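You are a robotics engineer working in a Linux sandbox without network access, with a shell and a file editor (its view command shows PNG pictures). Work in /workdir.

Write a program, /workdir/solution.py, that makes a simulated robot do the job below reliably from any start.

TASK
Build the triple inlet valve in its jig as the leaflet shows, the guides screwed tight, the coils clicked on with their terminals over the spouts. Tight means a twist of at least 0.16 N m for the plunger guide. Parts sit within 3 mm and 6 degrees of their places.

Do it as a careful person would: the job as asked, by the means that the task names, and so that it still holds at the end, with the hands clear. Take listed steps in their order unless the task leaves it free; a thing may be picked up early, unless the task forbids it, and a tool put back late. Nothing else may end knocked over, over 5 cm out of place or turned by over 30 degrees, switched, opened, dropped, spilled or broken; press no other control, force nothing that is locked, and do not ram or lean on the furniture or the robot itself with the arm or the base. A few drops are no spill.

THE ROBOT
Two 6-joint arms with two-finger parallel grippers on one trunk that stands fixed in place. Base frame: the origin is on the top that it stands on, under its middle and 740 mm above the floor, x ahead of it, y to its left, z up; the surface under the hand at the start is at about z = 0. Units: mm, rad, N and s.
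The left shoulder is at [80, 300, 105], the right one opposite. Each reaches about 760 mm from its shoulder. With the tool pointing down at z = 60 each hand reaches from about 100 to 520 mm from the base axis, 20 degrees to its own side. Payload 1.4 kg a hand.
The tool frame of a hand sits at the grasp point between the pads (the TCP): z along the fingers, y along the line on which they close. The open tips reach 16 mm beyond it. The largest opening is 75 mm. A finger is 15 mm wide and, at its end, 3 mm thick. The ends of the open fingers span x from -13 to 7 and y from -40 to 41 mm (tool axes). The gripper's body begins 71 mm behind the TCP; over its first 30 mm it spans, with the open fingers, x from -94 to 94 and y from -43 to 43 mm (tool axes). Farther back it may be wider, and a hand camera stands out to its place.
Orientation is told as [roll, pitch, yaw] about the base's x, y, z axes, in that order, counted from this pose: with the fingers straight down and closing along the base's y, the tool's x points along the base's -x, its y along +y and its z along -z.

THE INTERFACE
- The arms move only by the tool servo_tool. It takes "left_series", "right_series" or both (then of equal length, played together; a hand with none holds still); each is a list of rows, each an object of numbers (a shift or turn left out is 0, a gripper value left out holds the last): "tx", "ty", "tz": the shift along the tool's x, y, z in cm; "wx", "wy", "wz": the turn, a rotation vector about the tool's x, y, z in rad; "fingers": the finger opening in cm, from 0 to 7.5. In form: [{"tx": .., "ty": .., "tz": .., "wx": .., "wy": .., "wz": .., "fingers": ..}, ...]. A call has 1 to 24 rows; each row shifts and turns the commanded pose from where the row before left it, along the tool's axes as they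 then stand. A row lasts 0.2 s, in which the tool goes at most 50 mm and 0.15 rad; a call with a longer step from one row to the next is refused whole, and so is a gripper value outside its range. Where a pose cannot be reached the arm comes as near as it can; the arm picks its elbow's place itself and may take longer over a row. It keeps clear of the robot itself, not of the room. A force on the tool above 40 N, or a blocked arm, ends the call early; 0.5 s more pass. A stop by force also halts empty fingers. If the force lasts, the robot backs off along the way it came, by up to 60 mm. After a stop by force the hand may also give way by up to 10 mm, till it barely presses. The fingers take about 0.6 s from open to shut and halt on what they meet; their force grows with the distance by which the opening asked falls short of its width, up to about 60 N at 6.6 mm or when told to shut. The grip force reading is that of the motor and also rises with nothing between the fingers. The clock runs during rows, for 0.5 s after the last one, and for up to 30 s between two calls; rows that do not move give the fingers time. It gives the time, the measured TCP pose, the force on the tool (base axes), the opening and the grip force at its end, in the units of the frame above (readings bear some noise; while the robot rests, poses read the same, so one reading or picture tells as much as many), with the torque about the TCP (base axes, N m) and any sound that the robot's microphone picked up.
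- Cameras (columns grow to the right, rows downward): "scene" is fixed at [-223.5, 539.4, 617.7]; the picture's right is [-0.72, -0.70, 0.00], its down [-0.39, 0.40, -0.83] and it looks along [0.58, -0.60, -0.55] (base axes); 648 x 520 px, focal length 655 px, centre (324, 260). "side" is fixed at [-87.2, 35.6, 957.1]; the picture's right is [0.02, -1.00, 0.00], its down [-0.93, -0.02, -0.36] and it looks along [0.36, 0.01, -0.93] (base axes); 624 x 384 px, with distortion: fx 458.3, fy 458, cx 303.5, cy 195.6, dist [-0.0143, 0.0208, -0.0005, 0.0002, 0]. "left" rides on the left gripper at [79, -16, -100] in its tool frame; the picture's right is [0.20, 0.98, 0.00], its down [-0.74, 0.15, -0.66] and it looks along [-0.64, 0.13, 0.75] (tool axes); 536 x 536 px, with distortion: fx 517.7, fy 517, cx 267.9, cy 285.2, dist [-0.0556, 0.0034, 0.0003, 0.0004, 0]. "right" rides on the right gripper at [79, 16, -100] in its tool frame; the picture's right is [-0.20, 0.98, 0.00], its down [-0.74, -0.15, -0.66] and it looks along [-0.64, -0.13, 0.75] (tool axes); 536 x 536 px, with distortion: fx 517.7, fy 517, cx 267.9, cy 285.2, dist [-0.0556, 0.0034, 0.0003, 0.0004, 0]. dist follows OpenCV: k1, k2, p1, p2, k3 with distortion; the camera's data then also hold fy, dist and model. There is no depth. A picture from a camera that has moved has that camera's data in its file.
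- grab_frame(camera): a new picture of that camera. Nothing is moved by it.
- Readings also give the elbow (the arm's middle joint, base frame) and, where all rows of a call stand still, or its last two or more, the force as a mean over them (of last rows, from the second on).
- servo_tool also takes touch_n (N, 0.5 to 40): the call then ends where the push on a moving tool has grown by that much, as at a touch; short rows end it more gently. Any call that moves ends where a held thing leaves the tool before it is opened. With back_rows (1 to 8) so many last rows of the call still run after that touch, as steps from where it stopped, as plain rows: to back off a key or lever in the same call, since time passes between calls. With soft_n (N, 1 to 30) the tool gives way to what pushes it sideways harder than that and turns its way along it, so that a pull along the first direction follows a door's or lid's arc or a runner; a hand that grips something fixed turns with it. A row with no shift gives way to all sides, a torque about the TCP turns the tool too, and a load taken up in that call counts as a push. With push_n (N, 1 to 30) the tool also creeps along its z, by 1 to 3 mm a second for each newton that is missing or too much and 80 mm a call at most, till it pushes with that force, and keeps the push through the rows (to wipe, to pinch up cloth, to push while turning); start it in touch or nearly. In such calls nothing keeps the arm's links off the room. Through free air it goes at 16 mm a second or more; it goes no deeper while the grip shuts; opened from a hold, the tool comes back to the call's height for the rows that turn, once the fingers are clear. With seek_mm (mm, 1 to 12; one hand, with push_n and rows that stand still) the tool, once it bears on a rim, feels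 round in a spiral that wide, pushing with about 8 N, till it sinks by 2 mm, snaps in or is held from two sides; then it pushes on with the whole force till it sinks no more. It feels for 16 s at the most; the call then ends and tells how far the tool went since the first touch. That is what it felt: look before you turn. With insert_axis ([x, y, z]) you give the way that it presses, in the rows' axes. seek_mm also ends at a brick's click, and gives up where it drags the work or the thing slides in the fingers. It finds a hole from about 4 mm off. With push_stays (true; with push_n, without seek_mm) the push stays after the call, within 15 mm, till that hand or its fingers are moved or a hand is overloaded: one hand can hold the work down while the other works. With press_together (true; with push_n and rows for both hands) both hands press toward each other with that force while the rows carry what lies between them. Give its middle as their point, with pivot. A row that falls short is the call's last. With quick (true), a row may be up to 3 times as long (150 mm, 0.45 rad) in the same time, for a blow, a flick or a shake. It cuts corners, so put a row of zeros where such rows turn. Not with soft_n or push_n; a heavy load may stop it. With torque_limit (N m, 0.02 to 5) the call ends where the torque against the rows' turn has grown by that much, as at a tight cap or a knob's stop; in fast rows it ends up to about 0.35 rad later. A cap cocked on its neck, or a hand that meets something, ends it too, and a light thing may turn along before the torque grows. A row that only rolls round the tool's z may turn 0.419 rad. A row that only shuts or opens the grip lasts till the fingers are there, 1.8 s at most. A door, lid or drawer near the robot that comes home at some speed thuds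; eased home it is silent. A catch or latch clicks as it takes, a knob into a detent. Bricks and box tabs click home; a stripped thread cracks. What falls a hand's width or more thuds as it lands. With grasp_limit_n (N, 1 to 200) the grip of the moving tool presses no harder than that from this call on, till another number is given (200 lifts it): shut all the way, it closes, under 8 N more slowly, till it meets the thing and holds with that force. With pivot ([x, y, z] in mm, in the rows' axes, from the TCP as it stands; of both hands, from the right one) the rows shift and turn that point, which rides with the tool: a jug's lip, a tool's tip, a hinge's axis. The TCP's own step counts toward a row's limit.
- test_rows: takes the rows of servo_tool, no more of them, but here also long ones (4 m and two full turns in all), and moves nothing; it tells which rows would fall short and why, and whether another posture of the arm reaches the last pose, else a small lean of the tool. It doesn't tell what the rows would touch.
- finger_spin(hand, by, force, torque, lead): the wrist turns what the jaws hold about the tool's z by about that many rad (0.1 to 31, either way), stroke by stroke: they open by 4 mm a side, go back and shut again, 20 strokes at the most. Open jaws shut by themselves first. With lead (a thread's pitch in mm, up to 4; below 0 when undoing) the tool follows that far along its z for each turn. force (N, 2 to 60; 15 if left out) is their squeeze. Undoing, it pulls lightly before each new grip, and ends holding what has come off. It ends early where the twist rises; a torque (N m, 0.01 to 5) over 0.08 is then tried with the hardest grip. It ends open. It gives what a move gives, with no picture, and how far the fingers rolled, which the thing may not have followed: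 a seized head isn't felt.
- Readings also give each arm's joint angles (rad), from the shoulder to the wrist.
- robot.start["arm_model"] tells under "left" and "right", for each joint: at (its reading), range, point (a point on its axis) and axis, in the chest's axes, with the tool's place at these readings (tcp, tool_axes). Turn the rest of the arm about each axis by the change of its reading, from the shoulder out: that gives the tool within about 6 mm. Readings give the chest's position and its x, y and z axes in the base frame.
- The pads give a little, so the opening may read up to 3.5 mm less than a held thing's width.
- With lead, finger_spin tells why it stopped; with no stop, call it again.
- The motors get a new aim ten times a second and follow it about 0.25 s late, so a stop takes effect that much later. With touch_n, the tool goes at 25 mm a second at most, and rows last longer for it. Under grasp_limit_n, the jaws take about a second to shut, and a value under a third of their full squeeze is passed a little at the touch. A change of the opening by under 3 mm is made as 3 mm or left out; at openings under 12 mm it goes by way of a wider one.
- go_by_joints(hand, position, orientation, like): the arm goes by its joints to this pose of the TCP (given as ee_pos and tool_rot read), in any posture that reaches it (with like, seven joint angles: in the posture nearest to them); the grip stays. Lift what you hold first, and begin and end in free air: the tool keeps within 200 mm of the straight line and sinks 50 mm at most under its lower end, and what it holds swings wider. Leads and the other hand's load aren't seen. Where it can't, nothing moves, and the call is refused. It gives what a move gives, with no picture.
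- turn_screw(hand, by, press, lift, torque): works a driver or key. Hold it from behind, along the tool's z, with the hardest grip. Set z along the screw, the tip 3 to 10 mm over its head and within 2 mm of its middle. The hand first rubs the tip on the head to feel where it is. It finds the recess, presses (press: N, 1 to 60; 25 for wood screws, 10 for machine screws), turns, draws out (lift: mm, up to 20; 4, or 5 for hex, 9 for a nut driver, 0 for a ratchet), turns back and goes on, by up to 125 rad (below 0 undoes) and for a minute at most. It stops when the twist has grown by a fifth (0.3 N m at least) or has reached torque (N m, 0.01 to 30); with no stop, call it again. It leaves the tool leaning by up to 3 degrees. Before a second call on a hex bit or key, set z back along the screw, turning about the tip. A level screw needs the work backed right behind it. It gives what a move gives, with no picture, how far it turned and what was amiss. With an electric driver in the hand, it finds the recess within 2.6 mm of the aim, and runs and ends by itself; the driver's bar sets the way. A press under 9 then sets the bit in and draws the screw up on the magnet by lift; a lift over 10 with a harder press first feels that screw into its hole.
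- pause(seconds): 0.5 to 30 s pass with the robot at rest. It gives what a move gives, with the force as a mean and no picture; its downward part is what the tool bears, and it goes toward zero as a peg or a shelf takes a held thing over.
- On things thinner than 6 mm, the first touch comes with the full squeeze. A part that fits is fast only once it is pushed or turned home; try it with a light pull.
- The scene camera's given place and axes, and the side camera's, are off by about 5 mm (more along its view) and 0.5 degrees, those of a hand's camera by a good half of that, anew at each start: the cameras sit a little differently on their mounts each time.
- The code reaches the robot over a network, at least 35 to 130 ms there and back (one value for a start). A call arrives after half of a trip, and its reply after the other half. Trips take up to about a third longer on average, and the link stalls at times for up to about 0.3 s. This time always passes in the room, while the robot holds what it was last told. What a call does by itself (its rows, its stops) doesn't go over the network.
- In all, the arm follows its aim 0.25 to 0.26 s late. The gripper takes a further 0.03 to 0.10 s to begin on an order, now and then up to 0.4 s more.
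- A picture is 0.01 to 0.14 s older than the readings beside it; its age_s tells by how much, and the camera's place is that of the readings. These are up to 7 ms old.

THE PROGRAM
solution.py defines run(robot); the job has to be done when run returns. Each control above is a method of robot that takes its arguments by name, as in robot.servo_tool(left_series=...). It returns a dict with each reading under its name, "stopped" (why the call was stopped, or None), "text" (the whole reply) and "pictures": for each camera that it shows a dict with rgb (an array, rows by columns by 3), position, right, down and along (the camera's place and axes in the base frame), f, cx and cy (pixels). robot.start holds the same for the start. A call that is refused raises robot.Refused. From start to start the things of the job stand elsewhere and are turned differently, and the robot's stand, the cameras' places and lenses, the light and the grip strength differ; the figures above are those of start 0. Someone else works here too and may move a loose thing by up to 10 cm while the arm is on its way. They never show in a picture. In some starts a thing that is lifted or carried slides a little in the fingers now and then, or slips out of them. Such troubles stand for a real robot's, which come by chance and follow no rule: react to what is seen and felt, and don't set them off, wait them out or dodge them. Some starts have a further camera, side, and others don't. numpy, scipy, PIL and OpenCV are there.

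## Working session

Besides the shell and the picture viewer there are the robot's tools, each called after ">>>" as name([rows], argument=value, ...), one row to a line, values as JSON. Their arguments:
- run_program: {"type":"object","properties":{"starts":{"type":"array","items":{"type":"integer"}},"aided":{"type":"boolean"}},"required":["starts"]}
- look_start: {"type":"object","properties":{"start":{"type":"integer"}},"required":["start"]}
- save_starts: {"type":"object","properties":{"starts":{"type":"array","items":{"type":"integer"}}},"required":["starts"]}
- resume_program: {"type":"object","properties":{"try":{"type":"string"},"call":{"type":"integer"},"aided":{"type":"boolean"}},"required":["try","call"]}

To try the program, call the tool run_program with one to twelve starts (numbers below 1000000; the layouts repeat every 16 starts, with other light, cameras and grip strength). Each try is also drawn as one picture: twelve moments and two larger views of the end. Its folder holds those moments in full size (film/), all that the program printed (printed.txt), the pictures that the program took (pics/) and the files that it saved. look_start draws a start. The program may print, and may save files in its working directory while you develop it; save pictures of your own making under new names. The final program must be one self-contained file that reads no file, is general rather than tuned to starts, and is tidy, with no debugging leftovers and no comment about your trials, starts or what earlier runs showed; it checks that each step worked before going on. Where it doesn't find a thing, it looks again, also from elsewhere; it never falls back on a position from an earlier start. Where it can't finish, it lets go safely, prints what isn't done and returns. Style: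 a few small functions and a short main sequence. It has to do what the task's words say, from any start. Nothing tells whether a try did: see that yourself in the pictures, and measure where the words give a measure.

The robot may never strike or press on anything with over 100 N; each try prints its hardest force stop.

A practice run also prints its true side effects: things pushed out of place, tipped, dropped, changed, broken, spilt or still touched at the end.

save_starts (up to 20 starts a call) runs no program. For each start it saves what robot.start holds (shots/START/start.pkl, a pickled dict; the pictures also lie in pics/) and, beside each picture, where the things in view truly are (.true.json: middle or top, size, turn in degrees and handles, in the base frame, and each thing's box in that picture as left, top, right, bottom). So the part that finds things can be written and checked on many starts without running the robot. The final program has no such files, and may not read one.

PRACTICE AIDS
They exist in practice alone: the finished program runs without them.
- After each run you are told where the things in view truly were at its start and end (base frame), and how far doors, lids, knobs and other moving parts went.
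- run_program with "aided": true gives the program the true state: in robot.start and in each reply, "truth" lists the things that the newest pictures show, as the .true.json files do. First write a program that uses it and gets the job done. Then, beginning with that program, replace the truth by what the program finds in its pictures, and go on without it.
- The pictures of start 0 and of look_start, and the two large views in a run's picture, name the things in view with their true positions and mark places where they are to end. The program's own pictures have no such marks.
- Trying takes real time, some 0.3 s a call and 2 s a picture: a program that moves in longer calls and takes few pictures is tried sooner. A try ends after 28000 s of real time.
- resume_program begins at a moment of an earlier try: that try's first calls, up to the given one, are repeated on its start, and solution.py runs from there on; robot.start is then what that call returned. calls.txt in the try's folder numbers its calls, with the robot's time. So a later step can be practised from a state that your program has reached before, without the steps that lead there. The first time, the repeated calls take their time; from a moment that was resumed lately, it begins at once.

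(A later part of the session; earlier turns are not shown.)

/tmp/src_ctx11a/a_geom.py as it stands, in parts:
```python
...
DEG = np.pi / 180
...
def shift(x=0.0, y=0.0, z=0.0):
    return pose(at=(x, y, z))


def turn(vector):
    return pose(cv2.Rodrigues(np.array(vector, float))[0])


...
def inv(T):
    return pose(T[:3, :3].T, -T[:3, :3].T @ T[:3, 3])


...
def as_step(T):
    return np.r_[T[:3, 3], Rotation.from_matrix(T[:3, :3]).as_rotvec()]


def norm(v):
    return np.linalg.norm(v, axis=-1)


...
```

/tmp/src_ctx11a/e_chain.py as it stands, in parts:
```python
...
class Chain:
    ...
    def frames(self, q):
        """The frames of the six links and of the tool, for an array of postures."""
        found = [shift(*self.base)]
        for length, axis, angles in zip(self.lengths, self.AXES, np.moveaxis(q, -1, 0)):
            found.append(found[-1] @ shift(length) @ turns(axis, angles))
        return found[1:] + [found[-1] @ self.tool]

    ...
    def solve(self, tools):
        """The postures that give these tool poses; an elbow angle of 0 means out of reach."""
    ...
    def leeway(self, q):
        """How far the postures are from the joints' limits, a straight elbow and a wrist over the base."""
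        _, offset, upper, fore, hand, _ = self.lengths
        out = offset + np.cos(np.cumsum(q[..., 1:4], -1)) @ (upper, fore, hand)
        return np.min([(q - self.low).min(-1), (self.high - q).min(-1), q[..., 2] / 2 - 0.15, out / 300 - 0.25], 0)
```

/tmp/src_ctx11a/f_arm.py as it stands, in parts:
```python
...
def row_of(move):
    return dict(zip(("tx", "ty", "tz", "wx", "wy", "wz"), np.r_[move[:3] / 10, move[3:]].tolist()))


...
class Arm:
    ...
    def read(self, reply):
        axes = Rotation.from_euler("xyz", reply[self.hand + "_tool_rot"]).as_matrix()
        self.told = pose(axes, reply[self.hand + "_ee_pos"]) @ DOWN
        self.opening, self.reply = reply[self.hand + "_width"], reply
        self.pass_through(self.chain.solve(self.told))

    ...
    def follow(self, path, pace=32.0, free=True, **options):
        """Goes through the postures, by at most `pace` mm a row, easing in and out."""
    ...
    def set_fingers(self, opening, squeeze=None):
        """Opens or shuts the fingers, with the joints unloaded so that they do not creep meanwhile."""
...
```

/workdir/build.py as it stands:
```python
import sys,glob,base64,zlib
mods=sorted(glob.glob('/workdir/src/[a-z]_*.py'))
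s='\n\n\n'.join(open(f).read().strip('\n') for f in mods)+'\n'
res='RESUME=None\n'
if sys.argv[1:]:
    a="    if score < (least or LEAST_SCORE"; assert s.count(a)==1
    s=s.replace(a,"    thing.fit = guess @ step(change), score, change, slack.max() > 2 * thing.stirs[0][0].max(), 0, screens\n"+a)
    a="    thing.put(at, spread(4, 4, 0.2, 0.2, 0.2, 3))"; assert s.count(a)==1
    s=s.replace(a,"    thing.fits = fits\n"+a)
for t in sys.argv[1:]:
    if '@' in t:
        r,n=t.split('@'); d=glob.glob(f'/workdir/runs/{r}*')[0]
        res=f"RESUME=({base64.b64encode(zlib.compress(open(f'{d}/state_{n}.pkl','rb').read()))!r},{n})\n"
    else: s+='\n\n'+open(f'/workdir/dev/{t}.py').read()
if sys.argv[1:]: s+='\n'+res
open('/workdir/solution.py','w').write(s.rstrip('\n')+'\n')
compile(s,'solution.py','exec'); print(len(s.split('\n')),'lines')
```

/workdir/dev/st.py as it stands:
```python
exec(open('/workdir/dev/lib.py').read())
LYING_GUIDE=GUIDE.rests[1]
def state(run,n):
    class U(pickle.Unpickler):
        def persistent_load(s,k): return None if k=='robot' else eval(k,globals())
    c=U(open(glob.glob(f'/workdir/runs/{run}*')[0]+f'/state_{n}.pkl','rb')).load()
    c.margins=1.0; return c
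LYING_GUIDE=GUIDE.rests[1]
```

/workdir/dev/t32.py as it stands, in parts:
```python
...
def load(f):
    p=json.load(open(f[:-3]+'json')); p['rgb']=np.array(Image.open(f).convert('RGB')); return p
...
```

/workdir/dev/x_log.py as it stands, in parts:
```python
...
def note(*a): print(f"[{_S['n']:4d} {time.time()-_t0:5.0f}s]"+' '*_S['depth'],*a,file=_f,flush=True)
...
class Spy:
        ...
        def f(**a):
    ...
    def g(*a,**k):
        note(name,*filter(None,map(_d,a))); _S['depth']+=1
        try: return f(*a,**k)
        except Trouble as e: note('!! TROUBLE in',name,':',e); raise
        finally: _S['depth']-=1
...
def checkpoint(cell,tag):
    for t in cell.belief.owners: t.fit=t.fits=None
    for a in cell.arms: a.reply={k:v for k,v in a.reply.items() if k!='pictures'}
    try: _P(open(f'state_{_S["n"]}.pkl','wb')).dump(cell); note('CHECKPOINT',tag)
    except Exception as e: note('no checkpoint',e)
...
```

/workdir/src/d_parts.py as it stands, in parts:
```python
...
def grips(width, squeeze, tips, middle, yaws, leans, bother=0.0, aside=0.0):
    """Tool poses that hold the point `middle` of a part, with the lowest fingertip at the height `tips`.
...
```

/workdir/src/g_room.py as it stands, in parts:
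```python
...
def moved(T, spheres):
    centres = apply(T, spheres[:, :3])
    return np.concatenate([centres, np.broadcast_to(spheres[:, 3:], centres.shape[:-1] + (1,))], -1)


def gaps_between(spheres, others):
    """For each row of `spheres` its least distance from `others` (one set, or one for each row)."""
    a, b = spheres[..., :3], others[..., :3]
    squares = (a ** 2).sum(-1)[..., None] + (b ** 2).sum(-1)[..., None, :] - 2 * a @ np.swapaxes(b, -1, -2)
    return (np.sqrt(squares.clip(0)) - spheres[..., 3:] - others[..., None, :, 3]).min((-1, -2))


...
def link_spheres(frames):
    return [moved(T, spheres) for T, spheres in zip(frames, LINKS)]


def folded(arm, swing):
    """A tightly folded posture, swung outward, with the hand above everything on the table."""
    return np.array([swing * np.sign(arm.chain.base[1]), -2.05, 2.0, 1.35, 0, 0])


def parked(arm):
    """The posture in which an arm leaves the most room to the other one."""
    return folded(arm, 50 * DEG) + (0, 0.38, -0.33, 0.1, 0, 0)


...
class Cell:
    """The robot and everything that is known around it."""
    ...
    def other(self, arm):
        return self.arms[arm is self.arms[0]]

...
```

>>> run_program(starts=[440,584,616,648,504,488,520,536], aided=true)

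```text
start 440: the program ran to its end; ended at 344 s after 203 calls; force stops 0; side effects: none; picture: runs/052_start440/film.png
truly, at the start (base frame, mm): valve body middle [30.0, 473.0, 17.0], turned 152.0 degrees; diaphragm middle [316.0, 237.0, 10.0], turned 172.0 degrees; plunger middle [175.0, 35.0, 20.0], turned -90.0 degrees; diaphragm middle [5.0, 228.0, 10.0], turned 106.0 degrees; plunger middle [215.0, 35.0, 20.0], turned -90.0 degrees; diaphragm middle [302.0, 300.0, 10.0], turned 43.0 degrees; plunger middle [255.0, 35.0, 20.0], turned -90.0 degrees; plunger guide middle [457.0, -153.0, 14.0], turned -46.0 degrees; coil middle [113.0, -3.0, 12.0], turned -141.0 degrees; plunger guide middle [370.0, -190.0, 14.0], turned -49.0 degrees; coil middle [321.0, -31.0, 12.0], turned -39.0 degrees; plunger guide middle [134.0, -115.0, 14.0], turned -140.0 degrees; coil middle [316.0, 150.0, 12.0], turned 24.0 degrees; leaflet middle [466.0, 283.0, 133.0], turned -91.0 degrees
truly, at the end (base frame, mm): valve body middle [30.0, 473.0, 17.0], turned 152.0 degrees; diaphragm middle [316.0, 237.0, 10.0], turned 172.0 degrees; diaphragm middle [4.0, 230.0, 10.0], turned 106.0 degrees; diaphragm middle [302.0, 300.0, 10.0], turned 43.0 degrees; plunger guide middle [457.0, -153.0, 14.0], turned -46.0 degrees; coil middle [113.0, -3.0, 12.0], turned -141.0 degrees; plunger guide middle [370.0, -190.0, 14.0], turned -49.0 degrees; coil middle [321.0, -31.0, 12.0], turned -39.0 degrees; plunger guide middle [134.0, -115.0, 14.0], turned -140.0 degrees; coil middle [316.0, 150.0, 12.0], turned 24.0 degrees; leaflet middle [466.0, 283.0, 133.0], turned -91.0 degrees
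stopped the fingers did not close on the diaphragm

start 584: the program ran to its end; ended at 443 s after 313 calls; force stops 0; side effects: none; picture: runs/052_start584/film.png
truly, at the start (base frame, mm): valve body middle [30.0, 473.0, 17.0], turned 152.0 degrees; diaphragm middle [316.0, 237.0, 10.0], turned 172.0 degrees; diaphragm middle [5.0, 228.0, 10.0], turned 106.0 degrees; plunger middle [215.0, 35.0, 20.0], turned -90.0 degrees; diaphragm middle [302.0, 300.0, 10.0], turned 43.0 degrees; plunger middle [255.0, 35.0, 20.0], turned -90.0 degrees; plunger guide middle [457.0, -153.0, 14.0], turned -46.0 degrees; coil middle [113.0, -3.0, 12.0], turned -141.0 degrees; plunger guide middle [370.0, -190.0, 14.0], turned -49.0 degrees; coil middle [321.0, -31.0, 12.0], turned -39.0 degrees; plunger guide middle [134.0, -115.0, 14.0], turned -140.0 degrees; coil middle [316.0, 150.0, 12.0], turned 24.0 degrees; leaflet middle [466.0, 283.0, 133.0], turned -91.0 degrees
truly, at the end (base frame, mm): valve body middle [30.0, 473.0, 17.0], turned 152.0 degrees; diaphragm middle [316.0, 237.0, 10.0], turned 172.0 degrees; diaphragm middle [9.0, 239.0, 10.0], turned 116.0 degrees; plunger middle [215.0, 35.0, 20.0], turned -90.0 degrees; diaphragm middle [302.0, 300.0, 10.0], turned 43.0 degrees; plunger middle [255.0, 35.0, 20.0], turned -90.0 degrees; plunger guide middle [457.0, -153.0, 14.0], turned -46.0 degrees; coil middle [113.0, -3.0, 12.0], turned -141.0 degrees; plunger guide middle [370.0, -190.0, 14.0], turned -49.0 degrees; coil middle [321.0, -31.0, 12.0], turned -39.0 degrees; plunger guide middle [134.0, -115.0, 14.0], turned -140.0 degrees; coil middle [316.0, 150.0, 12.0], turned 24.0 degrees; leaflet middle [466.0, 283.0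, 133.0], turned -91.0 degrees
stopped there is no free way for the arm

start 616: the program ran to its end; ended at 335 s after 206 calls; force stops 0; side effects: none; picture: runs/052_start616/film.png
truly, at the start (base frame, mm): valve body middle [30.0, 473.0, 17.0], turned 152.0 degrees; diaphragm middle [316.0, 237.0, 10.0], turned 172.0 degrees; diaphragm middle [5.0, 228.0, 10.0], turned 106.0 degrees; diaphragm middle [302.0, 300.0, 10.0], turned 43.0 degrees; plunger guide middle [457.0, -153.0, 14.0], turned -46.0 degrees; coil middle [113.0, -3.0, 12.0], turned -141.0 degrees; plunger guide middle [370.0, -190.0, 14.0], turned -49.0 degrees; coil middle [321.0, -31.0, 12.0], turned -39.0 degrees; plunger guide middle [134.0, -115.0, 14.0], turned -140.0 degrees; coil middle [316.0, 150.0, 12.0], turned 24.0 degrees; leaflet middle [466.0, 283.0, 133.0], turned -91.0 degrees
truly, at the end (base frame, mm): valve body middle [30.0, 473.0, 17.0], turned 152.0 degrees; diaphragm middle [316.0, 237.0, 10.0], turned 172.0 degrees; diaphragm middle [322.0, -269.0, 10.0], turned 44.0 degrees; diaphragm middle [302.0, 300.0, 10.0], turned 43.0 degrees; plunger guide middle [457.0, -153.0, 14.0], turned -46.0 degrees; coil middle [113.0, -3.0, 12.0], turned -141.0 degrees; plunger guide middle [370.0, -190.0, 14.0], turned -49.0 degrees; coil middle [321.0, -31.0, 12.0], turned -39.0 degrees; plunger guide middle [134.0, -115.0, 14.0], turned -140.0 degrees; coil middle [316.0, 150.0, 12.0], turned 24.0 degrees; leaflet middle [466.0, 283.0, 133.0], turned -91.0 degrees

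start 648: the program ran to its end; ended at 354 s after 213 calls; force stops 0; side effects: none; picture: runs/052_start648/film.png
truly, at the start (base frame, mm): valve body middle [30.0, 473.0, 17.0], turned 152.0 degrees; diaphragm middle [316.0, 237.0, 10.0], turned 172.0 degrees; diaphragm middle [5.0, 228.0, 10.0], turned 106.0 degrees; diaphragm middle [302.0, 300.0, 10.0], turned 43.0 degrees; plunger guide middle [457.0, -153.0, 14.0], turned -46.0 degrees; coil middle [113.0, -3.0, 12.0], turned -141.0 degrees; plunger guide middle [370.0, -190.0, 14.0], turned -49.0 degrees; coil middle [321.0, -31.0, 12.0], turned -39.0 degrees; plunger guide middle [134.0, -115.0, 14.0], turned -140.0 degrees; coil middle [316.0, 150.0, 12.0], turned 24.0 degrees; leaflet middle [466.0, 283.0, 133.0], turned -91.0 degrees
truly, at the end (base frame, mm): valve body middle [30.0, 473.0, 17.0], turned 152.0 degrees; diaphragm middle [316.0, 237.0, 10.0], turned 172.0 degrees; diaphragm middle [243.0, -92.0, 10.0], turned 93.0 degrees; diaphragm middle [302.0, 300.0, 10.0], turned 43.0 degrees; plunger guide middle [457.0, -153.0, 14.0], turned -46.0 degrees; coil middle [113.0, -3.0, 12.0], turned -141.0 degrees; plunger guide middle [370.0, -190.0, 14.0], turned -49.0 degrees; coil middle [321.0, -31.0, 12.0], turned -39.0 degrees; plunger guide middle [136.0, -117.0, 14.0], turned -116.0 degrees; coil middle [316.0, 150.0, 12.0], turned 24.0 degrees; leaflet middle [466.0, 283.0, 133.0], turned -91.0 degrees

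start 504: the program ran to its end; ended at 352 s after 223 calls; force stops 0; side effects: none; picture: runs/052_start504/film.png
truly, at the start (base frame, mm): valve body middle [30.0, 473.0, 17.0], turned 152.0 degrees; diaphragm middle [316.0, 237.0, 10.0], turned 172.0 degrees; plunger middle [175.0, 35.0, 20.0], turned -90.0 degrees; diaphragm middle [5.0, 228.0, 10.0], turned 106.0 degrees; plunger middle [215.0, 35.0, 20.0], turned -90.0 degrees; diaphragm middle [302.0, 300.0, 10.0], turned 43.0 degrees; plunger guide middle [457.0, -153.0, 14.0], turned -46.0 degrees; coil middle [113.0, -3.0, 12.0], turned -141.0 degrees; plunger guide middle [370.0, -190.0, 14.0], turned -49.0 degrees; coil middle [321.0, -31.0, 12.0], turned -39.0 degrees; plunger guide middle [134.0, -115.0, 14.0], turned -140.0 degrees; coil middle [316.0, 150.0, 12.0], turned 24.0 degrees; leaflet middle [466.0, 283.0, 133.0], turned -91.0 degrees
truly, at the end (base frame, mm): valve body middle [30.0, 473.0, 17.0], turned 152.0 degrees; diaphragm middle [316.0, 237.0, 10.0], turned 172.0 degrees; diaphragm middle [334.0, -288.0, 10.0], turned 45.0 degrees; diaphragm middle [302.0, 300.0, 10.0], turned 43.0 degrees; plunger guide middle [457.0, -153.0, 14.0], turned -46.0 degrees; coil middle [113.0, -3.0, 12.0], turned -141.0 degrees; plunger guide middle [370.0, -190.0, 14.0], turned -49.0 degrees; coil middle [321.0, -31.0, 12.0], turned -39.0 degrees; plunger guide middle [134.0, -115.0, 14.0], turned -140.0 degrees; coil middle [316.0, 150.0, 12.0], turned 24.0 degrees; leaflet middle [466.0, 283.0, 133.0], turned -91.0 degrees

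start 488: the program ran to its end; ended at 323 s after 180 calls; force stops 0; side effects: none; picture: runs/052_start488/film.png
truly, at the start (base frame, mm): valve body middle [30.0, 473.0, 17.0], turned 152.0 degrees; diaphragm middle [316.0, 237.0, 10.0], turned 172.0 degrees; diaphragm middle [5.0, 228.0, 10.0], turned 106.0 degrees; diaphragm middle [302.0, 300.0, 10.0], turned 43.0 degrees; plunger guide middle [457.0, -153.0, 14.0], turned -46.0 degrees; coil middle [113.0, -3.0, 12.0], turned -141.0 degrees; plunger guide middle [370.0, -190.0, 14.0], turned -49.0 degrees; coil middle [321.0, -31.0, 12.0], turned -39.0 degrees; plunger guide middle [134.0, -115.0, 14.0], turned -140.0 degrees; coil middle [316.0, 150.0, 12.0], turned 24.0 degrees; leaflet middle [466.0, 283.0, 133.0], turned -91.0 degrees
truly, at the end (base frame, mm): valve body middle [30.0, 473.0, 17.0], turned 152.0 degrees; diaphragm middle [316.0, 237.0, 10.0], turned 172.0 degrees; diaphragm middle [428.0, -357.0, 10.0], turned 54.0 degrees; diaphragm middle [302.0, 300.0, 10.0], turned 43.0 degrees; plunger guide middle [457.0, -153.0, 14.0], turned -46.0 degrees; coil middle [113.0, -3.0, 12.0], turned -141.0 degrees; plunger guide middle [370.0, -190.0, 14.0], turned -49.0 degrees; coil middle [321.0, -31.0, 12.0], turned -39.0 degrees; plunger guide middle [133.0, -113.0, 14.0], turned -166.0 degrees; coil middle [316.0, 150.0, 12.0], turned 24.0 degrees; leaflet middle [466.0, 283.0, 133.0], turned -91.0 degrees

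start 520: the program ran to its end; ended at 421 s after 301 calls; force stops 0; side effects: none; picture: runs/052_start520/film.png
truly, at the start (base frame, mm): valve body middle [30.0, 473.0, 17.0], turned 152.0 degrees; diaphragm middle [316.0, 237.0, 10.0], turned 172.0 degrees; diaphragm middle [5.0, 228.0, 10.0], turned 106.0 degrees; plunger middle [215.0, 35.0, 20.0], turned -90.0 degrees; diaphragm middle [302.0, 300.0, 10.0], turned 43.0 degrees; plunger guide middle [457.0, -153.0, 14.0], turned -46.0 degrees; coil middle [113.0, -3.0, 12.0], turned -141.0 degrees; plunger guide middle [370.0, -190.0, 14.0], turned -49.0 degrees; coil middle [321.0, -31.0, 12.0], turned -39.0 degrees; plunger guide middle [134.0, -115.0, 14.0], turned -140.0 degrees; coil middle [316.0, 150.0, 12.0], turned 24.0 degrees; leaflet middle [466.0, 283.0, 133.0], turned -91.0 degrees
truly, at the end (base frame, mm): valve body middle [30.0, 473.0, 17.0], turned 152.0 degrees; diaphragm middle [316.0, 237.0, 10.0], turned 172.0 degrees; diaphragm middle [413.0, -358.0, 10.0], turned -91.0 degrees; plunger middle [215.0, 35.0, 20.0], turned -90.0 degrees; diaphragm middle [302.0, 300.0, 10.0], turned 43.0 degrees; plunger guide middle [457.0, -153.0, 14.0], turned -46.0 degrees; coil middle [113.0, -3.0, 12.0], turned -141.0 degrees; plunger guide middle [370.0, -190.0, 14.0], turned -49.0 degrees; coil middle [321.0, -31.0, 12.0], turned -39.0 degrees; plunger guide middle [134.0, -115.0, 14.0], turned -140.0 degrees; coil middle [316.0, 150.0, 12.0], turned 24.0 degrees; leaflet middle [466.0, 283.0, 133.0], turned -91.0 degrees

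start 536: the program ran to its end; ended at 476 s after 329 calls; force stops 0; side effects: none; picture: runs/052_start536/film.png
truly, at the start (base frame, mm): valve body middle [30.0, 473.0, 17.0], turned 152.0 degrees; diaphragm middle [316.0, 237.0, 10.0], turned 172.0 degrees; plunger middle [175.0, 35.0, 20.0], turned -90.0 degrees; diaphragm middle [5.0, 228.0, 10.0], turned 106.0 degrees; plunger middle [215.0, 35.0, 20.0], turned -90.0 degrees; diaphragm middle [302.0, 300.0, 10.0], turned 43.0 degrees; plunger middle [255.0, 35.0, 20.0], turned -90.0 degrees; plunger guide middle [457.0, -153.0, 14.0], turned -46.0 degrees; coil middle [113.0, -3.0, 12.0], turned -141.0 degrees; plunger guide middle [370.0, -190.0, 14.0], turned -49.0 degrees; coil middle [321.0, -31.0, 12.0], turned -39.0 degrees; plunger guide middle [134.0, -115.0, 14.0], turned -140.0 degrees; coil middle [316.0, 150.0, 12.0], turned 24.0 degrees; leaflet middle [466.0, 283.0, 133.0], turned -91.0 degrees
truly, at the end (base frame, mm): valve body middle [30.0, 473.0, 17.0], turned 152.0 degrees; diaphragm middle [316.0, 237.0, 10.0], turned 172.0 degrees; plunger middle [175.0, 35.0, 20.0], turned -90.0 degrees; diaphragm middle [273.0, -393.0, 10.0], turned 71.0 degrees; plunger middle [215.0, 35.0, 20.0], turned -90.0 degrees; diaphragm middle [302.0, 301.0, 10.0], turned 44.0 degrees; plunger middle [255.0, 35.0, 20.0], turned -90.0 degrees; plunger guide middle [457.0, -153.0, 14.0], turned -46.0 degrees; coil middle [113.0, -3.0, 12.0], turned -141.0 degrees; plunger guide middle [370.0, -190.0, 14.0], turned -49.0 degrees; coil middle [321.0, -31.0, 12.0], turned -39.0 degrees; plunger guide middle [134.0, -115.0, 14.0], turned -140.0 degrees; coil middle [316.0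, 150.0, 12.0], turned 24.0 degrees; leaflet middle [466.0, 283.0, 133.0], turned -91.0 degrees
```

```bash
cd /workdir; for r in 440 584 616 648 504 488 520 536; do echo == $r; awk '/STEP move/{on=1} on' runs/052_start$r/log.txt | sed 's/^\[[^]]*\] *//' | awk '/^pick/{printf "\n%s:",$2} /^fingers/{printf " f%s",$2+0} /^test_rows/{k=$0; sub(/; short.*/,"",k); sub(/test_rows +/,"",k); sub(/: the arm would meet the /,"",k); sub(/robot.s body/,"b",k); sub(/other arm/,"o",k); printf " %s",k} /^see diaph/{printf " SEE"} /^glide/{printf " G"} /out of reach/{printf " OOR"} /^close_on/{printf " CLOSE"} /^set_down/{printf " SETDOWN"}' | cut -c1-130 | head -7; echo; done; awk '/STEP move/{on=1} on' runs/052_start440/log.txt | head -40 | cut -c1-170
```

```text
== 440
 SEE SEE SEE
right: f27 18b 20b 20b 20b 18b 18b 18b 18b 18b 18b 18b 17b ok f75
right: f22.5 ok ok ok SEE ok G ok f75
left: f22.5 ok ok ok 20b 19b 18b ok 20b 20b ok f75
left: f20.25 16b ok 16b 15b ok 16b 18b ok 17b ok 16b 16b 16b 16b 17b 16b f75
right: f19.125 ok ok OOR f75
right: f19.125 ok ok ok SEE ok G SEE 1b 3b ok G CLOSE SEE 1b f0 f21 ok f75

== 584
 SEE SEE SEE ok ok ok
right: f27 21b 22b 22b 21b ok 21b ok 21b 22b f75
left: f22.5 18b 18b ok 20b ok f75
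right: f20.25 24b 22b ok 23b ok 23b ok 23b ok 22b ok 23b ok 24b 23b 23b 23b 22b f75
right: f19.125 ok ok ok SEE ok G SEE ok ok G CLOSE SEE 1b f0 f21 ok f75
left: f75 ok ok ok 22b 22b 19b 19b 19b 19b 21b 21b ok 21b 19b ok
right: f18.5625 21b ok 21b ok 21b 20b ok 19b ok 20b ok 21b ok 21b ok 19b 8b 22b 19b 11b f75

== 616
 SEE SEE SEE ok ok
left: f75 22b 19b 19b 19b 22b ok 22b ok 22b 23b ok 22b ok 22b 22b 23b ok
right: f22.5 19b 18b 18b 19b 20b 20b 20b 20b 18b 20b 20b 20b f75
right: f20.25 ok ok ok SEE ok G SEE ok 1b ok G CLOSE SEE ok ok ok ok ok ok ok ok f0 ok G SEE SETDOWN ok ok ok ok SEE ok G ok G f21

== 648
 SEE SEE ok ok ok SEE
left: f27 18b 20b 20b 18b 20b f75
right: f22.5 ok ok ok SEE ok G SEE ok ok ok ok ok ok ok ok ok G CLOSE SEE ok ok ok ok ok ok ok ok f0 OOR f21 ok
left: f75 ok ok ok ok ok ok ok SEE ok G SEE ok ok G CLOSE SEE f18 f0 ok G SEE SETDOWN ok ok ok ok SEE ok G ok G f21 ok G

== 504
 SEE SEE SEE SEE
right: f27 19b 16b 18b 16b 16b f75
left: f22.5 20b 17b 18b ok 18b 20b ok 20b ok 18b ok 18b ok 19b 18b ok f75
right: f20.25 21b ok 21b ok 21b ok 21b ok 22b ok 22b ok 21b 21b ok 21b 21b 22b 21b f75
right: f19.125 21b ok 22b ok 22b ok 22b ok 22b 22b 10b 8b 23b 12b 21b ok 21b ok f75
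right: f18.5625 ok ok ok SEE ok G SEE ok ok ok G CLOSE SEE ok ok ok ok 1b f0 ok G SEE SETDOWN ok ok ok SEE ok G ok G f21 ok G

== 488
 SEE SEE SEE ok ok ok
left: f75 ok ok ok ok SEE ok G SEE ok G CLOSE SEE ok f18 f0 4b 4b 4b OOR 2b 2b 2b OOR SETDOWN ok ok ok ok SEE ok G ok G f21 ok G o
right: f27 ok ok ok SEE G SEE G CLOSE SEE f0 G SEE SETDOWN SEE G G f21 G

== 520
 SEE SEE SEE SEE
right: f27 16b ok 16b ok 18b 18b 18b 18b ok 18b 18b 18b ok 18b 18b 18b f75
right: f22.5 18b ok 18b ok 21b 21b ok 21b ok 21b 21b ok 21b ok 20b ok 21b ok 21b ok 21b f75
left: f20.25 19b ok 16b ok 17b ok 17b ok 17b ok 18b 18b ok 20b ok 20b 18b 20b 20b f75
left: f19.125 15b 16b ok 18b 16b ok 17b 18b 18b 16b ok 16b 15b 16b ok 16b f75
right: f18.5625 24b ok 23b ok 12o 22b 23b 23b 23b ok 23b 22b ok 23b 23b ok 23b f75
left: f75 ok ok ok ok SEE ok G SEE ok G CLOSE SEE ok ok f18 f0 3b 3b 3b OOR 3b 3b 3b OOR SETDOWN ok ok ok ok SEE ok G ok G f21 ok 

== 536
 SEE SEE SEE
left: f75 21b 21b 22b
left: f22.5 16b ok 15b ok 17b 17b 14b 16b 16b 16b 16b 15b ok 16b 16b f75
right: f20.25 20b 21b ok 20b ok 20b 21b 21b 21b 21b 20b 21b ok 21b 20b f75
right: f19.125 24b ok 22b ok 24b ok 23b 23b ok 22b 23b ok 23b 22b ok 22b 23b 23b f75
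left: f18.5625 17b 18b 17b 17b 17b 17b 17b 18b ok 18b ok f75
left: f18.2812 15b ok 15b 18b 16b ok 16b 16b ok 18b 14b ok 16b 18b 15b 18b f75

[  81   139s] STEP move_it ()
[  81   139s] CHECKPOINT move_it
[  81   139s] find_parts
[  81   139s]  comb_table
[  81   139s]   search_at
[  83   142s]      see jig ok s=0.86  (0.3 -0.6 -0.3 -0.1 0.0 0.0)
[  83   142s]      see rack ok s=0.84  (0.1 -0.4 -0.1 -0.0 -0.0 -0.0)
[  83   142s]      see leaflet out of view
[  83   142s]      see plunger ok s=0.52  (0.1 -0.0 -0.1 -0.1 0.1 0.0)
[  83   142s]      see plunger ok s=0.54  (0.5 -0.6 -0.7 -0.2 0.0 0.0)
[  83   142s]   search_at
[  85   145s]      see jig ok s=0.93  (1.1 -1.0 -0.1 -0.1 -0.1 -0.0)
[  85   145s]      see rack ok s=0.86  (0.1 -0.1 0.1 -0.1 -0.0 0.1)
[  85   145s]      see leaflet out of view
[  85   145s]      see plunger ok s=0.71  (0.1 -0.1 -0.3 -0.1 -0.2 0.0)
[  85   146s]      see plunger g NO s=0.56  (0.7 0.5 -1.4 -0.0 -0.0 0.1)
[  85   146s]    identify plunger guide [ 141. -114.    0.] False 0.4s ['0.55@1:-98', '0.55@1:-141', '0.54@1:-100', '0.52@1:-101', '0.48@1:-106', '0.28@1:36', '0.24@0:-0'
[  85   146s]   search_at
[  90   158s]      see jig ok s=0.64  (0.0 -0.3 0.6 -0.0 -0.2 -0.0)
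[  90   158s]      see rack out of view
[  90   158s]      see leaflet out of view
[  90   158s]      see diaphragm ok s=0.76  (-0.7 -0.8 3.2 -0.0 0.0 -0.0)
[  90   158s]    identify diaphragm [  0. 228.   0.] True 0.5s ['0.75@0:-0', '0.54@1:49', '0.52@1:51', '0.48@1:-12', '0.47@1:-17', '0.46@1:-15', '0.37@1:-122']
[  90   159s]   search_at
[  92   162s]      see jig out of view
[  92   162s]      see rack out of view
[  92   162s]      see leaflet out of view
[  92   167s]      see coil ok s=0.76  (0.1 0.2 1.1 -0.2 0.0 0.0)
[  92   167s]    identify coil [321. -36.   0.] True 4.7s ['0.76@0:51', '0.56@0:-129', '0.38@2:-39', '0.36@1:-40', '0.35@0:-45', '0.34@1:141', '0.33@3:-128', '0.33@2:49',
[  92   167s]      see plunger g ok s=0.63  (0.1 -0.1 -1.7 -0.0 0.1 -0.2)
[  92   167s]    identify plunger guide [ 357. -189.    0.] True 0.6s ['0.63@1:-48', '0.62@1:-49', '0.57@1:-58', '0.55@1:-61', '0.45@1:-76', '0.30@1:130', '0.28@0:0']
[  92   167s]      see plunger g ok s=0.62  (0.6 -0.0 -0.9 -0.0 0.0 0.5)
[  92   168s]    identify plunger guide [ 447. -150.    0.] True 0.3s ['0.62@1:-51', '0.62@1:-50', '0.61@1:-50', '0.61@1:-45', '0.61@1:-43', '0.31@1:126', '0.30@0:0']
[  92   168s]   search_at
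[  95   175s]      see jig ok s=0.90  (0.5 0.6 0.1 0.1 -0.1 0.0)
[  95   175s]      see rack out of view
[  95   176s]      see leaflet ok s=0.98  (3.2 -0.0 0.0 0.0 -0.0 -0.4)
[  95   177s]      see diaphragm ok s=0.73  (-0.6 -0.5 2.1 0.0 0.0 -0.0)
[  95   177s]    identify diaphragm [300. 300.   0.] True 1.2s ['0.71@0:0', '0.62@1:36', '0.61@1:36', '0.60@1:35', '0.60@1:34', '0.32@1:-146']
[  95   178s]      see diaphragm ok s=0.74  (-0.8 -0.0 2.4 0.0 0.0 -0.0)
```

```bash
cd /workdir && cat > dev/x_probe4.py <<'E'
import re
def run(robot):
  try:
    cell=Cell(Spy(robot)); out=[]; cell.floor=-99; real=robot
    for arm in cell.arms: arm.follow([folded(arm,0)],42); arm.follow([parked(arm)],42)
    arm=cell.arms[0]; spins=np.arange(180,233,7.5); k=int(round(abs(robot.start['left_ee_pos'][0])*10))
    def T_of(lean,spin,aside,y,dx,dz=0): return shift(9+dx,y,5+dz)@turn(Z*spin*DEG)@grips(12,3,8,(1,0,14),[0],[lean],0,aside).holds[0]
    arm.follow([folded(arm,0)],42); arm.follow([folded(arm,-140*DEG)],42); arm.set_fingers(75)
    q0=arm.chain.solve(T_of(36,187,15,228,-20,55)); note('home',arm.follow([arm.chain.solve(T_of(36,187,15,228,-25,70)),q0],20),arm.q,q0)
    for y in (228,236):
      for aside in (8,15,22,27):
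        for lean in (30,42):
          line=[]
          for spin in spins:
            def test(dx):
                top=arm.chain.solve(T_of(lean,spin,aside,y,min(dx,-8),50)); down=arm.chain.solve(np.array([T_of(lean,spin,aside,y,dx,z) for z in np.linspace(30,0,15)]))
                if arm.chain.leeway(down).min()<0: return 'L'
                path=np.vstack([np.linspace(arm.q,top,7)[1:],np.linspace(top,down[0],4)[1:-1],down]); poses=[arm.command,*arm.chain.frames(path)[-1]]
                t=real.test_rows(**{arm.hand+'_series':[row_of(as_step(inv(a)@b)) for a,b in zip(poses,poses[1:])]})['text']
                m=re.search(r'\(row (\d+): ([^;]*);',t); out.append((arm.hand,75,arm.q,path,t,cell.other(arm).q,(y,aside,lean,spin,dx)))
                return m and m[1]+('o' if 'other' in m[2] else 'b' if 'body' in m[2] else '?')
            lo,hi,why=-10,22,''
            while hi-lo>1.1:
                r=test((lo+hi)/2)
                if r: hi,why=(lo+hi)/2,r
                else: lo=(lo+hi)/2
            line.append(f'{lo:4.0f}/{why:3s}')
          note('MAP',y,f'{aside:3d} {lean:3d}',*line)
    pickle.dump(out,open('probe.pkl','wb')); checkpoint(cell,'x')
  except Exception: note(traceback.format_exc()); print('CRASH')
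E
python3 build.py x_log x_probe4; awk '/CLOSE|close_on/{on=1} on' runs/052_start520/log.txt | head -36 | cut -c1-230
```

```text
2075 lines
[ 241   332s]   close_on left diaphragm@[  4. 229.  10.]
[ 242   333s]      see diaphragm ok s=0.79  (-0.2 -0.3 1.2 0.0 -0.0 -0.0)
[ 243   333s]       test_rows ok
[ 245   333s]       test_rows ok
[ 246   334s]      settle (1.3 1.0 0.4 -0.0 0.0 0.0) -> (0.2 0.3 0.2 -0.4 0.6 0.1) 4
[ 247   336s]      fingers 18 -> 17.9 0.0 crept [ 0.15 -0.01  0.03]
[ 248   337s]      fingers 0 -> 7.0 7.2 crept [0.24 0.02 0.11]
[ 249   337s]      test_rows  3: the arm would meet the robot's body; short by 5.0 mm and 0.0 rad; no cl
[ 250   338s]      test_rows  3: the arm would meet the robot's body; short by 5.0 mm and 0.0 rad; no cl
[ 251   338s]      test_rows  3: the arm would meet the robot's body; short by 5.0 mm and 0.0 rad; no cl
[ 252   339s]      >> servo_tool {} None left hand out of reach, approached as far as the arm can: row 3 (row 3: the arm would meet the robot's body; short by 5.0 mm and 0.0 rad)
[ 253   340s]   !! TROUBLE in pick : the hand could not go where it should
[ 253   340s]  !! TROUBLE in fetch : the hand could not go where it should
[ 253   340s] free_hands
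[ 253   340s]  put_away left True
[ 254   340s]      test_rows  3: the arm would meet the robot's body; short by 5.0 mm and 0.0 rad; anoth
[ 255   340s]      test_rows  3: the arm would meet the robot's body; short by 5.0 mm and 0.0 rad; anoth
[ 256   340s]      test_rows  3: the arm would meet the robot's body; short by 5.0 mm and 0.0 rad; anoth
[ 257   341s]      >> servo_tool {} None left hand out of reach, approached as far as the arm can: row 3 (row 3: the arm would meet the robot's body; short by 5.0 mm and 0.0 rad)
[ 258   342s]   set_down left
[ 259   351s]       test_rows ok
[ 260   351s]       test_rows ok
[ 262   354s]       test_rows ok
[ 265   360s]       test_rows ok
[ 267   365s]      see diaphragm* ok s=0.71  (1.6 0.5 1.2 0.1 -0.3 0.3)
[ 267   365s]      see jig out of view
[ 268   365s]       test_rows ok
[ 269   368s]      glide [ 255. -155.   33.] err (0.1 -0.2 1.4 0.2 0.1 0.1) F [-0.3, 1.3, 0.9]
[ 270   368s]       test_rows ok
[ 271   370s]      glide [ 255. -155.   24.] err (0.5 -0.4 0.9 -0.0 -0.2 0.1) F [-0.6, 0.3, 0.8]
[ 271   370s]    let_go left 28.7
[ 272   371s]       fingers 21 -> 21.1 0.1 crept [ 0.29 -0.36 -0.13]
[ 273   371s]        test_rows ok
[ 274   373s]       glide [ 256. -155.   54.] err (-0.3 0.0 -6.8 0.5 0.4 -0.0) F [0.8, 0.5, -1.0]
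[ 275   373s]     test_rows ok
[ 277   376s]    fingers 75 -> 74.9 0.1 crept [ 0.52 -0.63 -1.13]
```

>>> run_program(starts=[8], aided=true)

```text
start 8: the program ran to its end; ended at 65 s after 648 calls; force stops 0; side effects: none; picture: runs/053_start8/film.png
truly, at the start (base frame, mm): valve body middle [30.0, 473.0, 17.0], turned 152.0 degrees; diaphragm middle [316.0, 237.0, 10.0], turned 172.0 degrees; diaphragm middle [5.0, 228.0, 10.0], turned 106.0 degrees; diaphragm middle [302.0, 300.0, 10.0], turned 43.0 degrees; plunger guide middle [457.0, -153.0, 14.0], turned -46.0 degrees; coil middle [113.0, -3.0, 12.0], turned -141.0 degrees; plunger guide middle [370.0, -190.0, 14.0], turned -49.0 degrees; coil middle [321.0, -31.0, 12.0], turned -39.0 degrees; plunger guide middle [134.0, -115.0, 14.0], turned -140.0 degrees; coil middle [316.0, 150.0, 12.0], turned 24.0 degrees; leaflet middle [466.0, 283.0, 133.0], turned -91.0 degrees
truly, at the end (base frame, mm): valve body middle [30.0, 473.0, 17.0], turned 152.0 degrees; diaphragm middle [316.0, 237.0, 10.0], turned 172.0 degrees; diaphragm middle [5.0, 228.0, 10.0], turned 106.0 degrees; diaphragm middle [302.0, 300.0, 10.0], turned 43.0 degrees; plunger guide middle [457.0, -153.0, 14.0], turned -46.0 degrees; coil middle [113.0, -3.0, 12.0], turned -141.0 degrees; plunger guide middle [370.0, -190.0, 14.0], turned -49.0 degrees; coil middle [321.0, -31.0, 12.0], turned -39.0 degrees; plunger guide middle [134.0, -115.0, 14.0], turned -140.0 degrees; coil middle [316.0, 150.0, 12.0], turned 24.0 degrees
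```

```bash
cd /workdir; echo "spins 180 187.5 195 202.5 210 217.5 225 232.5"; grep "MAP\|home" runs/053_start8/log.txt | cut -c14-170; grep -l guard_p dev/*.py; cat $(grep -l guard_p dev/*.py | tail -1) | head -50
```

```text
spins 180 187.5 195 202.5 210 217.5 225 232.5
 home True [-2.68 -1.45  1.92  1.7   0.19  0.28] [-2.68 -1.45  1.92  1.71  0.2   0.28]
 MAP 228   8  30    8/9b    12/9b    17/9b     9/9b     1/9b   -10/9b   -10/8b   -10/7b 
 MAP 228   8  42    9/9b    13/9b    18/9b    15/9b     3/9b    -9/9b   -10/8b   -10/7b 
 MAP 228  15  30    6/9b     9/9b    13/9b    16/9b    17/9b    -6/9b   -10/8b   -10/7b 
 MAP 228  15  42    6/9b    10/9b    13/9b    16/9b    19/9b    -4/9b   -10/8b   -10/7b 
 MAP 228  22  30    3/9b     5/9b     8/9b    10/9b    12/9b    14/9b   -10/8b   -10/8b 
 MAP 228  22  42    4/9b     6/9b     8/9b    10/9b    13/9b    15/9b   -10/9b   -10/8b 
 MAP 228  27  30    2/9b     3/9b     5/9b     6/9b     8/9b    10/9b   -10/9b   -10/8b 
 MAP 228  27  42    3/9b     4/9b     6/9b     7/9b     9/9b    10/9b    -7/9b   -10/8b 
 MAP 236   8  30    3/9b     1/9b    -3/9b    -2/9b   -10/9b   -10/8b   -10/7b   -10/7b 
 MAP 236   8  42    3/9b     7/9b    10/9b     0/9b    -9/9b   -10/8b   -10/7b   -10/7b 
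 MAP 236  15  30    7/9b    10/9b    11/9b     4/9b    -6/9b   -10/8b   -10/7b   -10/7b 
 MAP 236  15  42    8/9b    11/9b    15/9b     9/9b    -5/9b   -10/8b   -10/7b   -10/7b 
 MAP 236  22  30    6/9b     9/9b    11/9b    14/9b     4/9b   -10/8b   -10/8b   -10/7b 
 MAP 236  22  42    7/9b     9/9b    12/9b    14/9b     5/9b   -10/9b   -10/8b   -10/7b 
 MAP 236  27  30    4/9b     5/9b     7/9b     9/9b    11/9b   -10/9b   -10/8b   -10/7b 
 MAP 236  27  42    4/9b     6/9b     8/9b    10/9b    11/9b    -8/9b   -10/8b   -10/7b 
dev/t25.py
src=open('/workdir/dev/t24.py').read(); exec(src[:src.index('def gaps(p)')])
FR=np.array([r['fr'][-1] for r in rows])[sel]; OP=np.array([r['opening'] for r in rows])[sel]; B=bad[sel]
isf=grp>=3; Hb=H[sel][:,~isf]; gb=grp[~isf]; o0,o1=own0[sel],own1[sel]
def tent(S,p):
    d=np.stack([abs(S[...,0]-60)-p[0],abs(abs(S[...,1])-300)-p[1],(S[...,2]-p[2]+p[3]*(abs(abs(S[...,1])-300)-70).clip(-40))/np.hypot(1,p[3])],-1)
    return norm(d.clip(0))+d.max(-1).clip(max=0)-S[...,3]
def fing(p):
    P=p.reshape(-1,3); E=[(i,i+2) for i in range(len(P)-2)]+[(i,i+1) for i in range(0,len(P),2)]
    pts=np.vstack([np.linspace(P[a],P[b],5) for a,b in E])
    both=np.concatenate([(pts[None]+OP[:,None,None]*np.array([0,.5,0]))*(1,s,1) for s in(1,-1)],1)
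    W=np.einsum('nab,nkb->nka',FR[:,:3,:3],both)+FR[:,None,:3,3]
    return np.concatenate([W,0*W[...,:1]],-1)
def gaps(p):
    f=np.minimum((tent(Hb,p)-p[4:7][gb]).min(1),(tent(fing(p[10:]),p)-p[9]).min(1))
    return np.minimum(f,np.minimum(o0-p[7],o1-p[8]))
p0=np.array([36,100,57,0, 5,5,5, 3,-2, 5, 7.3,2.85,16,-4.65,2.85,16, 7.55,7.4,-11,-28,3,-11, 8,30,-68,-94,12,-68],float)
def loss(p,s):
    z=gaps(p)/s; pr=1/(1+np.exp(z.clip(-30,30))); pr=.005+.99*pr
    return -np.sum(np.log(np.where(B,pr,1-pr)))+(((p-p0)**2)/200).sum()
p=p0.copy()
for s in (4,2,1):
    p=minimize(loss,p,args=(s,),method='L-BFGS-B',options=dict(eps=1e-2,maxiter=45)).x; G=gaps(p)
    print(s,p[:10].round(2),p[10:].reshape(-1,3).round().tolist(),round(loss(p,s)),'bad>0',(B&(G>0)).sum(),'bad>5',(B&(G>5)).sum(),'good<0',(~B&(G<0)).sum(),'good<-5',(~B&(G<-5)).sum())
pickle.dump(p,open('/workdir/dev/guard_p.pkl','wb'))
```

```bash
cd /workdir && cat > dev/t48.py <<'E'
exec(open('/workdir/dev/st.py').read())
import re,os
R=[]
for run in ('040_start8','053_start8'):
    n=[int(f[6:-4]) for f in os.listdir('runs/'+run) if f.startswith('state_')][0]; c=state(run,n)
    for hand,op,q0,path,t,oq,P in pickle.load(open(f'runs/{run}/probe.pkl','rb')):
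        arm=c.arms[hand=='right']; m=re.search(r'\(row (\d+): ([^;]*);',t)
        if m and 'body' not in m[2]: continue
        k=int(m[1]) if m else len(path)
        R.append((run,arm,op,path[:k],bool(m),P,c))
def gaps(ext,hs=hand_spheres):
    out=[]
    for run,arm,op,path,bad,P,c in R:
        fr=arm.chain.frames(path[-1:] if bad else path[-6:]); hand=moved(fr[-1],hs(arm,op))
        b=abs(hand[...,:3]-arm.chain.base*(1,0,0)-(0,300,0))-ext
        feet=(norm(b.clip(0))+b.max(-1).clip(max=0)-hand[...,3]-5); i=np.unravel_index(feet.argmin(),feet.shape)
        own=gaps_between(hand,np.concatenate(link_spheres(fr)[:2],1)).min()
        out.append((feet.min(),own,*hs(arm,op)[i[1],:3]))
    return np.array(out)
G=gaps(np.array((36,100,53))); B=np.array([r[4] for r in R]); g=G[:,:2].min(1)
for tag,sel in (('old left',[r[0][:3]=='040' and r[1].hand=='left' for r in R]),('old right',[r[1].hand=='right' for r in R]),('new',[r[0][:3]=='053' for r in R])):
    sel=np.array(sel); print(tag,'bad',np.percentile(g[sel&B],[5,50,80,95,100]),'good',np.percentile(g[sel&~B],[0,5,20,50]))
for r,x in zip(R,G):
    if r[0][:3]=='053' and r[4] and x[:2].min()>2.5: print(r[5],len(r[3]),x)
print()
for r,x in zip(R,G):
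    if r[0][:3]=='053' and not r[4] and x[:2].min()<-6: print(r[5],len(r[3]),x)
E
python3 dev/t48.py | head -70
```

```text
old left bad [-7.02 -0.69  1.22  3.96  7.79] good [-5.65 -3.37  0.02  2.46]
old right bad [-1.93  0.22  1.38 27.4  29.82] good [-10.82  -7.69  -4.88  -2.46]
new bad [-6.7  -0.79  2.26  5.21  9.31] good [-6.06 -3.81 -2.7   0.32]
(228, 8, 42, np.float64(210.0), 6.0) 9 [ 4.2   4.49  6.3  39.2  14.3 ]
(228, 8, 42, np.float64(210.0), 4.0) 9 [ 4.2   5.22  6.3  39.2  14.3 ]
(228, 8, 42, np.float64(217.5), 6.0) 8 [ 2.53  7.39  6.3  39.2  14.3 ]
(228, 15, 30, np.float64(217.5), -2.0) 9 [ 5.31  2.63  6.3  39.2  14.3 ]
(228, 15, 30, np.float64(217.5), -4.0) 9 [ 5.31  3.2   6.3  39.2  14.3 ]
(228, 15, 30, np.float64(217.5), -5.0) 9 [ 5.31  3.51  6.3  39.2  14.3 ]
(228, 15, 30, np.float64(232.5), 6.0) 7 [ 2.7   3.19  1.   39.2  14.3 ]
(228, 15, 30, np.float64(232.5), -2.0) 7 [ 2.67  4.32  1.   39.2  14.3 ]
(228, 15, 30, np.float64(232.5), -6.0) 7 [ 2.68  4.92  1.   39.2  14.3 ]
(228, 15, 30, np.float64(232.5), -8.0) 7 [ 2.68  5.22  1.   39.2  14.3 ]
(228, 15, 30, np.float64(232.5), -9.0) 7 [ 2.68  5.69  1.   39.2  14.3 ]
(228, 15, 42, np.float64(217.5), 6.0) 9 [ 5.89  6.35  6.3  39.2  14.3 ]
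(228, 15, 42, np.float64(217.5), -2.0) 9 [ 5.89  9.19  6.3  39.2  14.3 ]
(228, 15, 42, np.float64(217.5), -3.0) 9 [ 5.89  9.58  6.3  39.2  14.3 ]
(228, 15, 42, np.float64(225.0), 6.0) 8 [ 2.94  8.73  6.3  39.2  14.3 ]
(228, 15, 42, np.float64(225.0), -2.0) 8 [ 2.89 10.89  6.3  39.2  14.3 ]
(228, 15, 42, np.float64(225.0), -6.0) 8 [ 2.89 12.06  6.3  39.2  14.3 ]
(228, 15, 42, np.float64(225.0), -8.0) 8 [ 2.89 12.66  6.3  39.2  14.3 ]
(228, 15, 42, np.float64(225.0), -9.0) 8 [ 2.89 13.12  6.3  39.2  14.3 ]
(228, 15, 42, np.float64(232.5), 6.0) 7 [ 3.19 11.16 -4.3  39.2  14.3 ]
(228, 15, 42, np.float64(232.5), -2.0) 7 [ 3.13 12.07 -4.3  39.2  14.3 ]
(228, 15, 42, np.float64(232.5), -6.0) 7 [ 3.12 12.55 -4.3  39.2  14.3 ]
(228, 15, 42, np.float64(232.5), -8.0) 7 [ 3.13 12.8  -4.3  39.2  14.3 ]
(228, 15, 42, np.float64(232.5), -9.0) 7 [ 3.13 13.18 -4.3  39.2  14.3 ]
(228, 22, 30, np.float64(225.0), -2.0) 8 [ 5.92  3.56  6.3  39.2  14.3 ]
(228, 22, 30, np.float64(225.0), -6.0) 8 [ 5.9   4.36  6.3  39.2  14.3 ]
(228, 22, 30, np.float64(225.0), -8.0) 8 [ 5.9  4.8  6.3 39.2 14.3]
(228, 22, 30, np.float64(225.0), -9.0) 8 [ 5.9   5.13  6.3  39.2  14.3 ]
(228, 22, 30, np.float64(232.5), 6.0) 7 [ 5.31  3.15  6.3  39.2  14.3 ]
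(228, 22, 42, np.float64(225.0), 6.0) 8 [ 7.24  9.7   6.3  39.2  14.3 ]
(228, 22, 42, np.float64(225.0), -2.0) 8 [ 7.18 11.56  6.3  39.2  14.3 ]
(228, 22, 42, np.float64(225.0), -6.0) 9 [ 5.77 11.54  6.3  39.2  14.3 ]
(228, 22, 42, np.float64(225.0), -8.0) 9 [ 5.77 12.32  6.3  39.2  14.3 ]
(228, 22, 42, np.float64(225.0), -9.0) 9 [ 5.77 12.71  6.3  39.2  14.3 ]
(228, 22, 42, np.float64(232.5), 6.0) 7 [ 6.26 10.97  1.   39.2  14.3 ]
(228, 22, 42, np.float64(232.5), -2.0) 7 [ 6.22 11.75  1.   39.2  14.3 ]
(228, 22, 42, np.float64(232.5), -6.0) 7 [ 6.23 12.16  1.   39.2  14.3 ]
(228, 22, 42, np.float64(232.5), -8.0) 7 [ 6.23 12.38  1.   39.2  14.3 ]
(228, 27, 30, np.float64(225.0), 6.0) 8 [ 9.41  3.56  6.3  39.2  14.3 ]
(228, 27, 30, np.float64(225.0), -2.0) 8 [ 9.32  4.63  6.3  39.2  14.3 ]
(228, 27, 30, np.float64(225.0), -6.0) 9 [ 8.64  5.11  6.3  39.2  14.3 ]
(228, 27, 30, np.float64(225.0), -8.0) 9 [ 8.64  5.63  6.3  39.2  14.3 ]
(228, 27, 30, np.float64(225.0), -9.0) 9 [ 8.64  5.9   6.3  39.2  14.3 ]
(228, 27, 30, np.float64(232.5), -2.0) 8 [ 2.76  3.1   6.3  39.2  14.3 ]
(228, 27, 30, np.float64(232.5), -6.0) 8 [ 2.75  3.92  6.3  39.2  14.3 ]
(228, 27, 30, np.float64(232.5), -8.0) 8 [ 2.75  4.36  6.3  39.2  14.3 ]
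(228, 27, 30, np.float64(232.5), -9.0) 8 [ 2.75  4.7   6.3  39.2  14.3 ]
(228, 27, 42, np.float64(225.0), 6.0) 9 [  8.03   8.66   6.3  -39.2   14.3 ]
(228, 27, 42, np.float64(225.0), -2.0) 9 [ 9.31 10.91  6.3  39.2  14.3 ]
(228, 27, 42, np.float64(225.0), -6.0) 9 [ 9.31 12.22  6.3  39.2  14.3 ]
(228, 27, 42, np.float64(232.5), 6.0) 8 [ 4.31  9.69  6.3  39.2  14.3 ]
(228, 27, 42, np.float64(232.5), -2.0) 8 [ 4.25 11.46  6.3  39.2  14.3 ]
(228, 27, 42, np.float64(232.5), -6.0) 8 [ 4.25 12.43  6.3  39.2  14.3 ]
(228, 27, 42, np.float64(232.5), -8.0) 8 [ 4.25 12.94  6.3  39.2  14.3 ]
(228, 27, 42, np.float64(232.5), -9.0) 8 [ 4.25 13.33  6.3  39.2  14.3 ]
(236, 15, 42, np.float64(210.0), 6.0) 8 [ 4.1   4.49  6.3  39.2  14.3 ]
(236, 22, 42, np.float64(210.0), 6.0) 9 [  7.37   4.65   6.3  -39.2   14.3 ]
(236, 22, 42, np.float64(217.5), 6.0) 8 [ 5.14  5.78  6.3  39.2  14.3 ]
(236, 22, 42, np.float64(217.5), -2.0) 8 [ 5.08  7.71  6.3  39.2  14.3 ]
(236, 22, 42, np.float64(217.5), -6.0) 9 [ 3.44  7.79  6.3  39.2  14.3 ]
(236, 22, 42, np.float64(217.5), -8.0) 9 [ 3.44  8.59  6.3  39.2  14.3 ]
(236, 22, 42, np.float64(217.5), -9.0) 9 [ 3.44  9.    6.3  39.2  14.3 ]
(236, 22, 42, np.float64(225.0), 6.0) 7 [ 4.87  7.98 -4.3  39.2  14.3 ]
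(236, 22, 42, np.float64(225.0), -2.0) 7 [ 4.8   8.75 -4.3  39.2  14.3 ]
(236, 22, 42, np.float64(225.0), -6.0) 7 [ 4.8   9.15 -4.3  39.2  14.3 ]
(236, 22, 42, np.float64(225.0), -8.0) 7 [ 4.8   9.36 -4.3  39.2  14.3 ]
(236, 27, 30, np.float64(217.5), -6.0) 8 [ 7.55  2.71  6.3  39.2  14.3 ]
```

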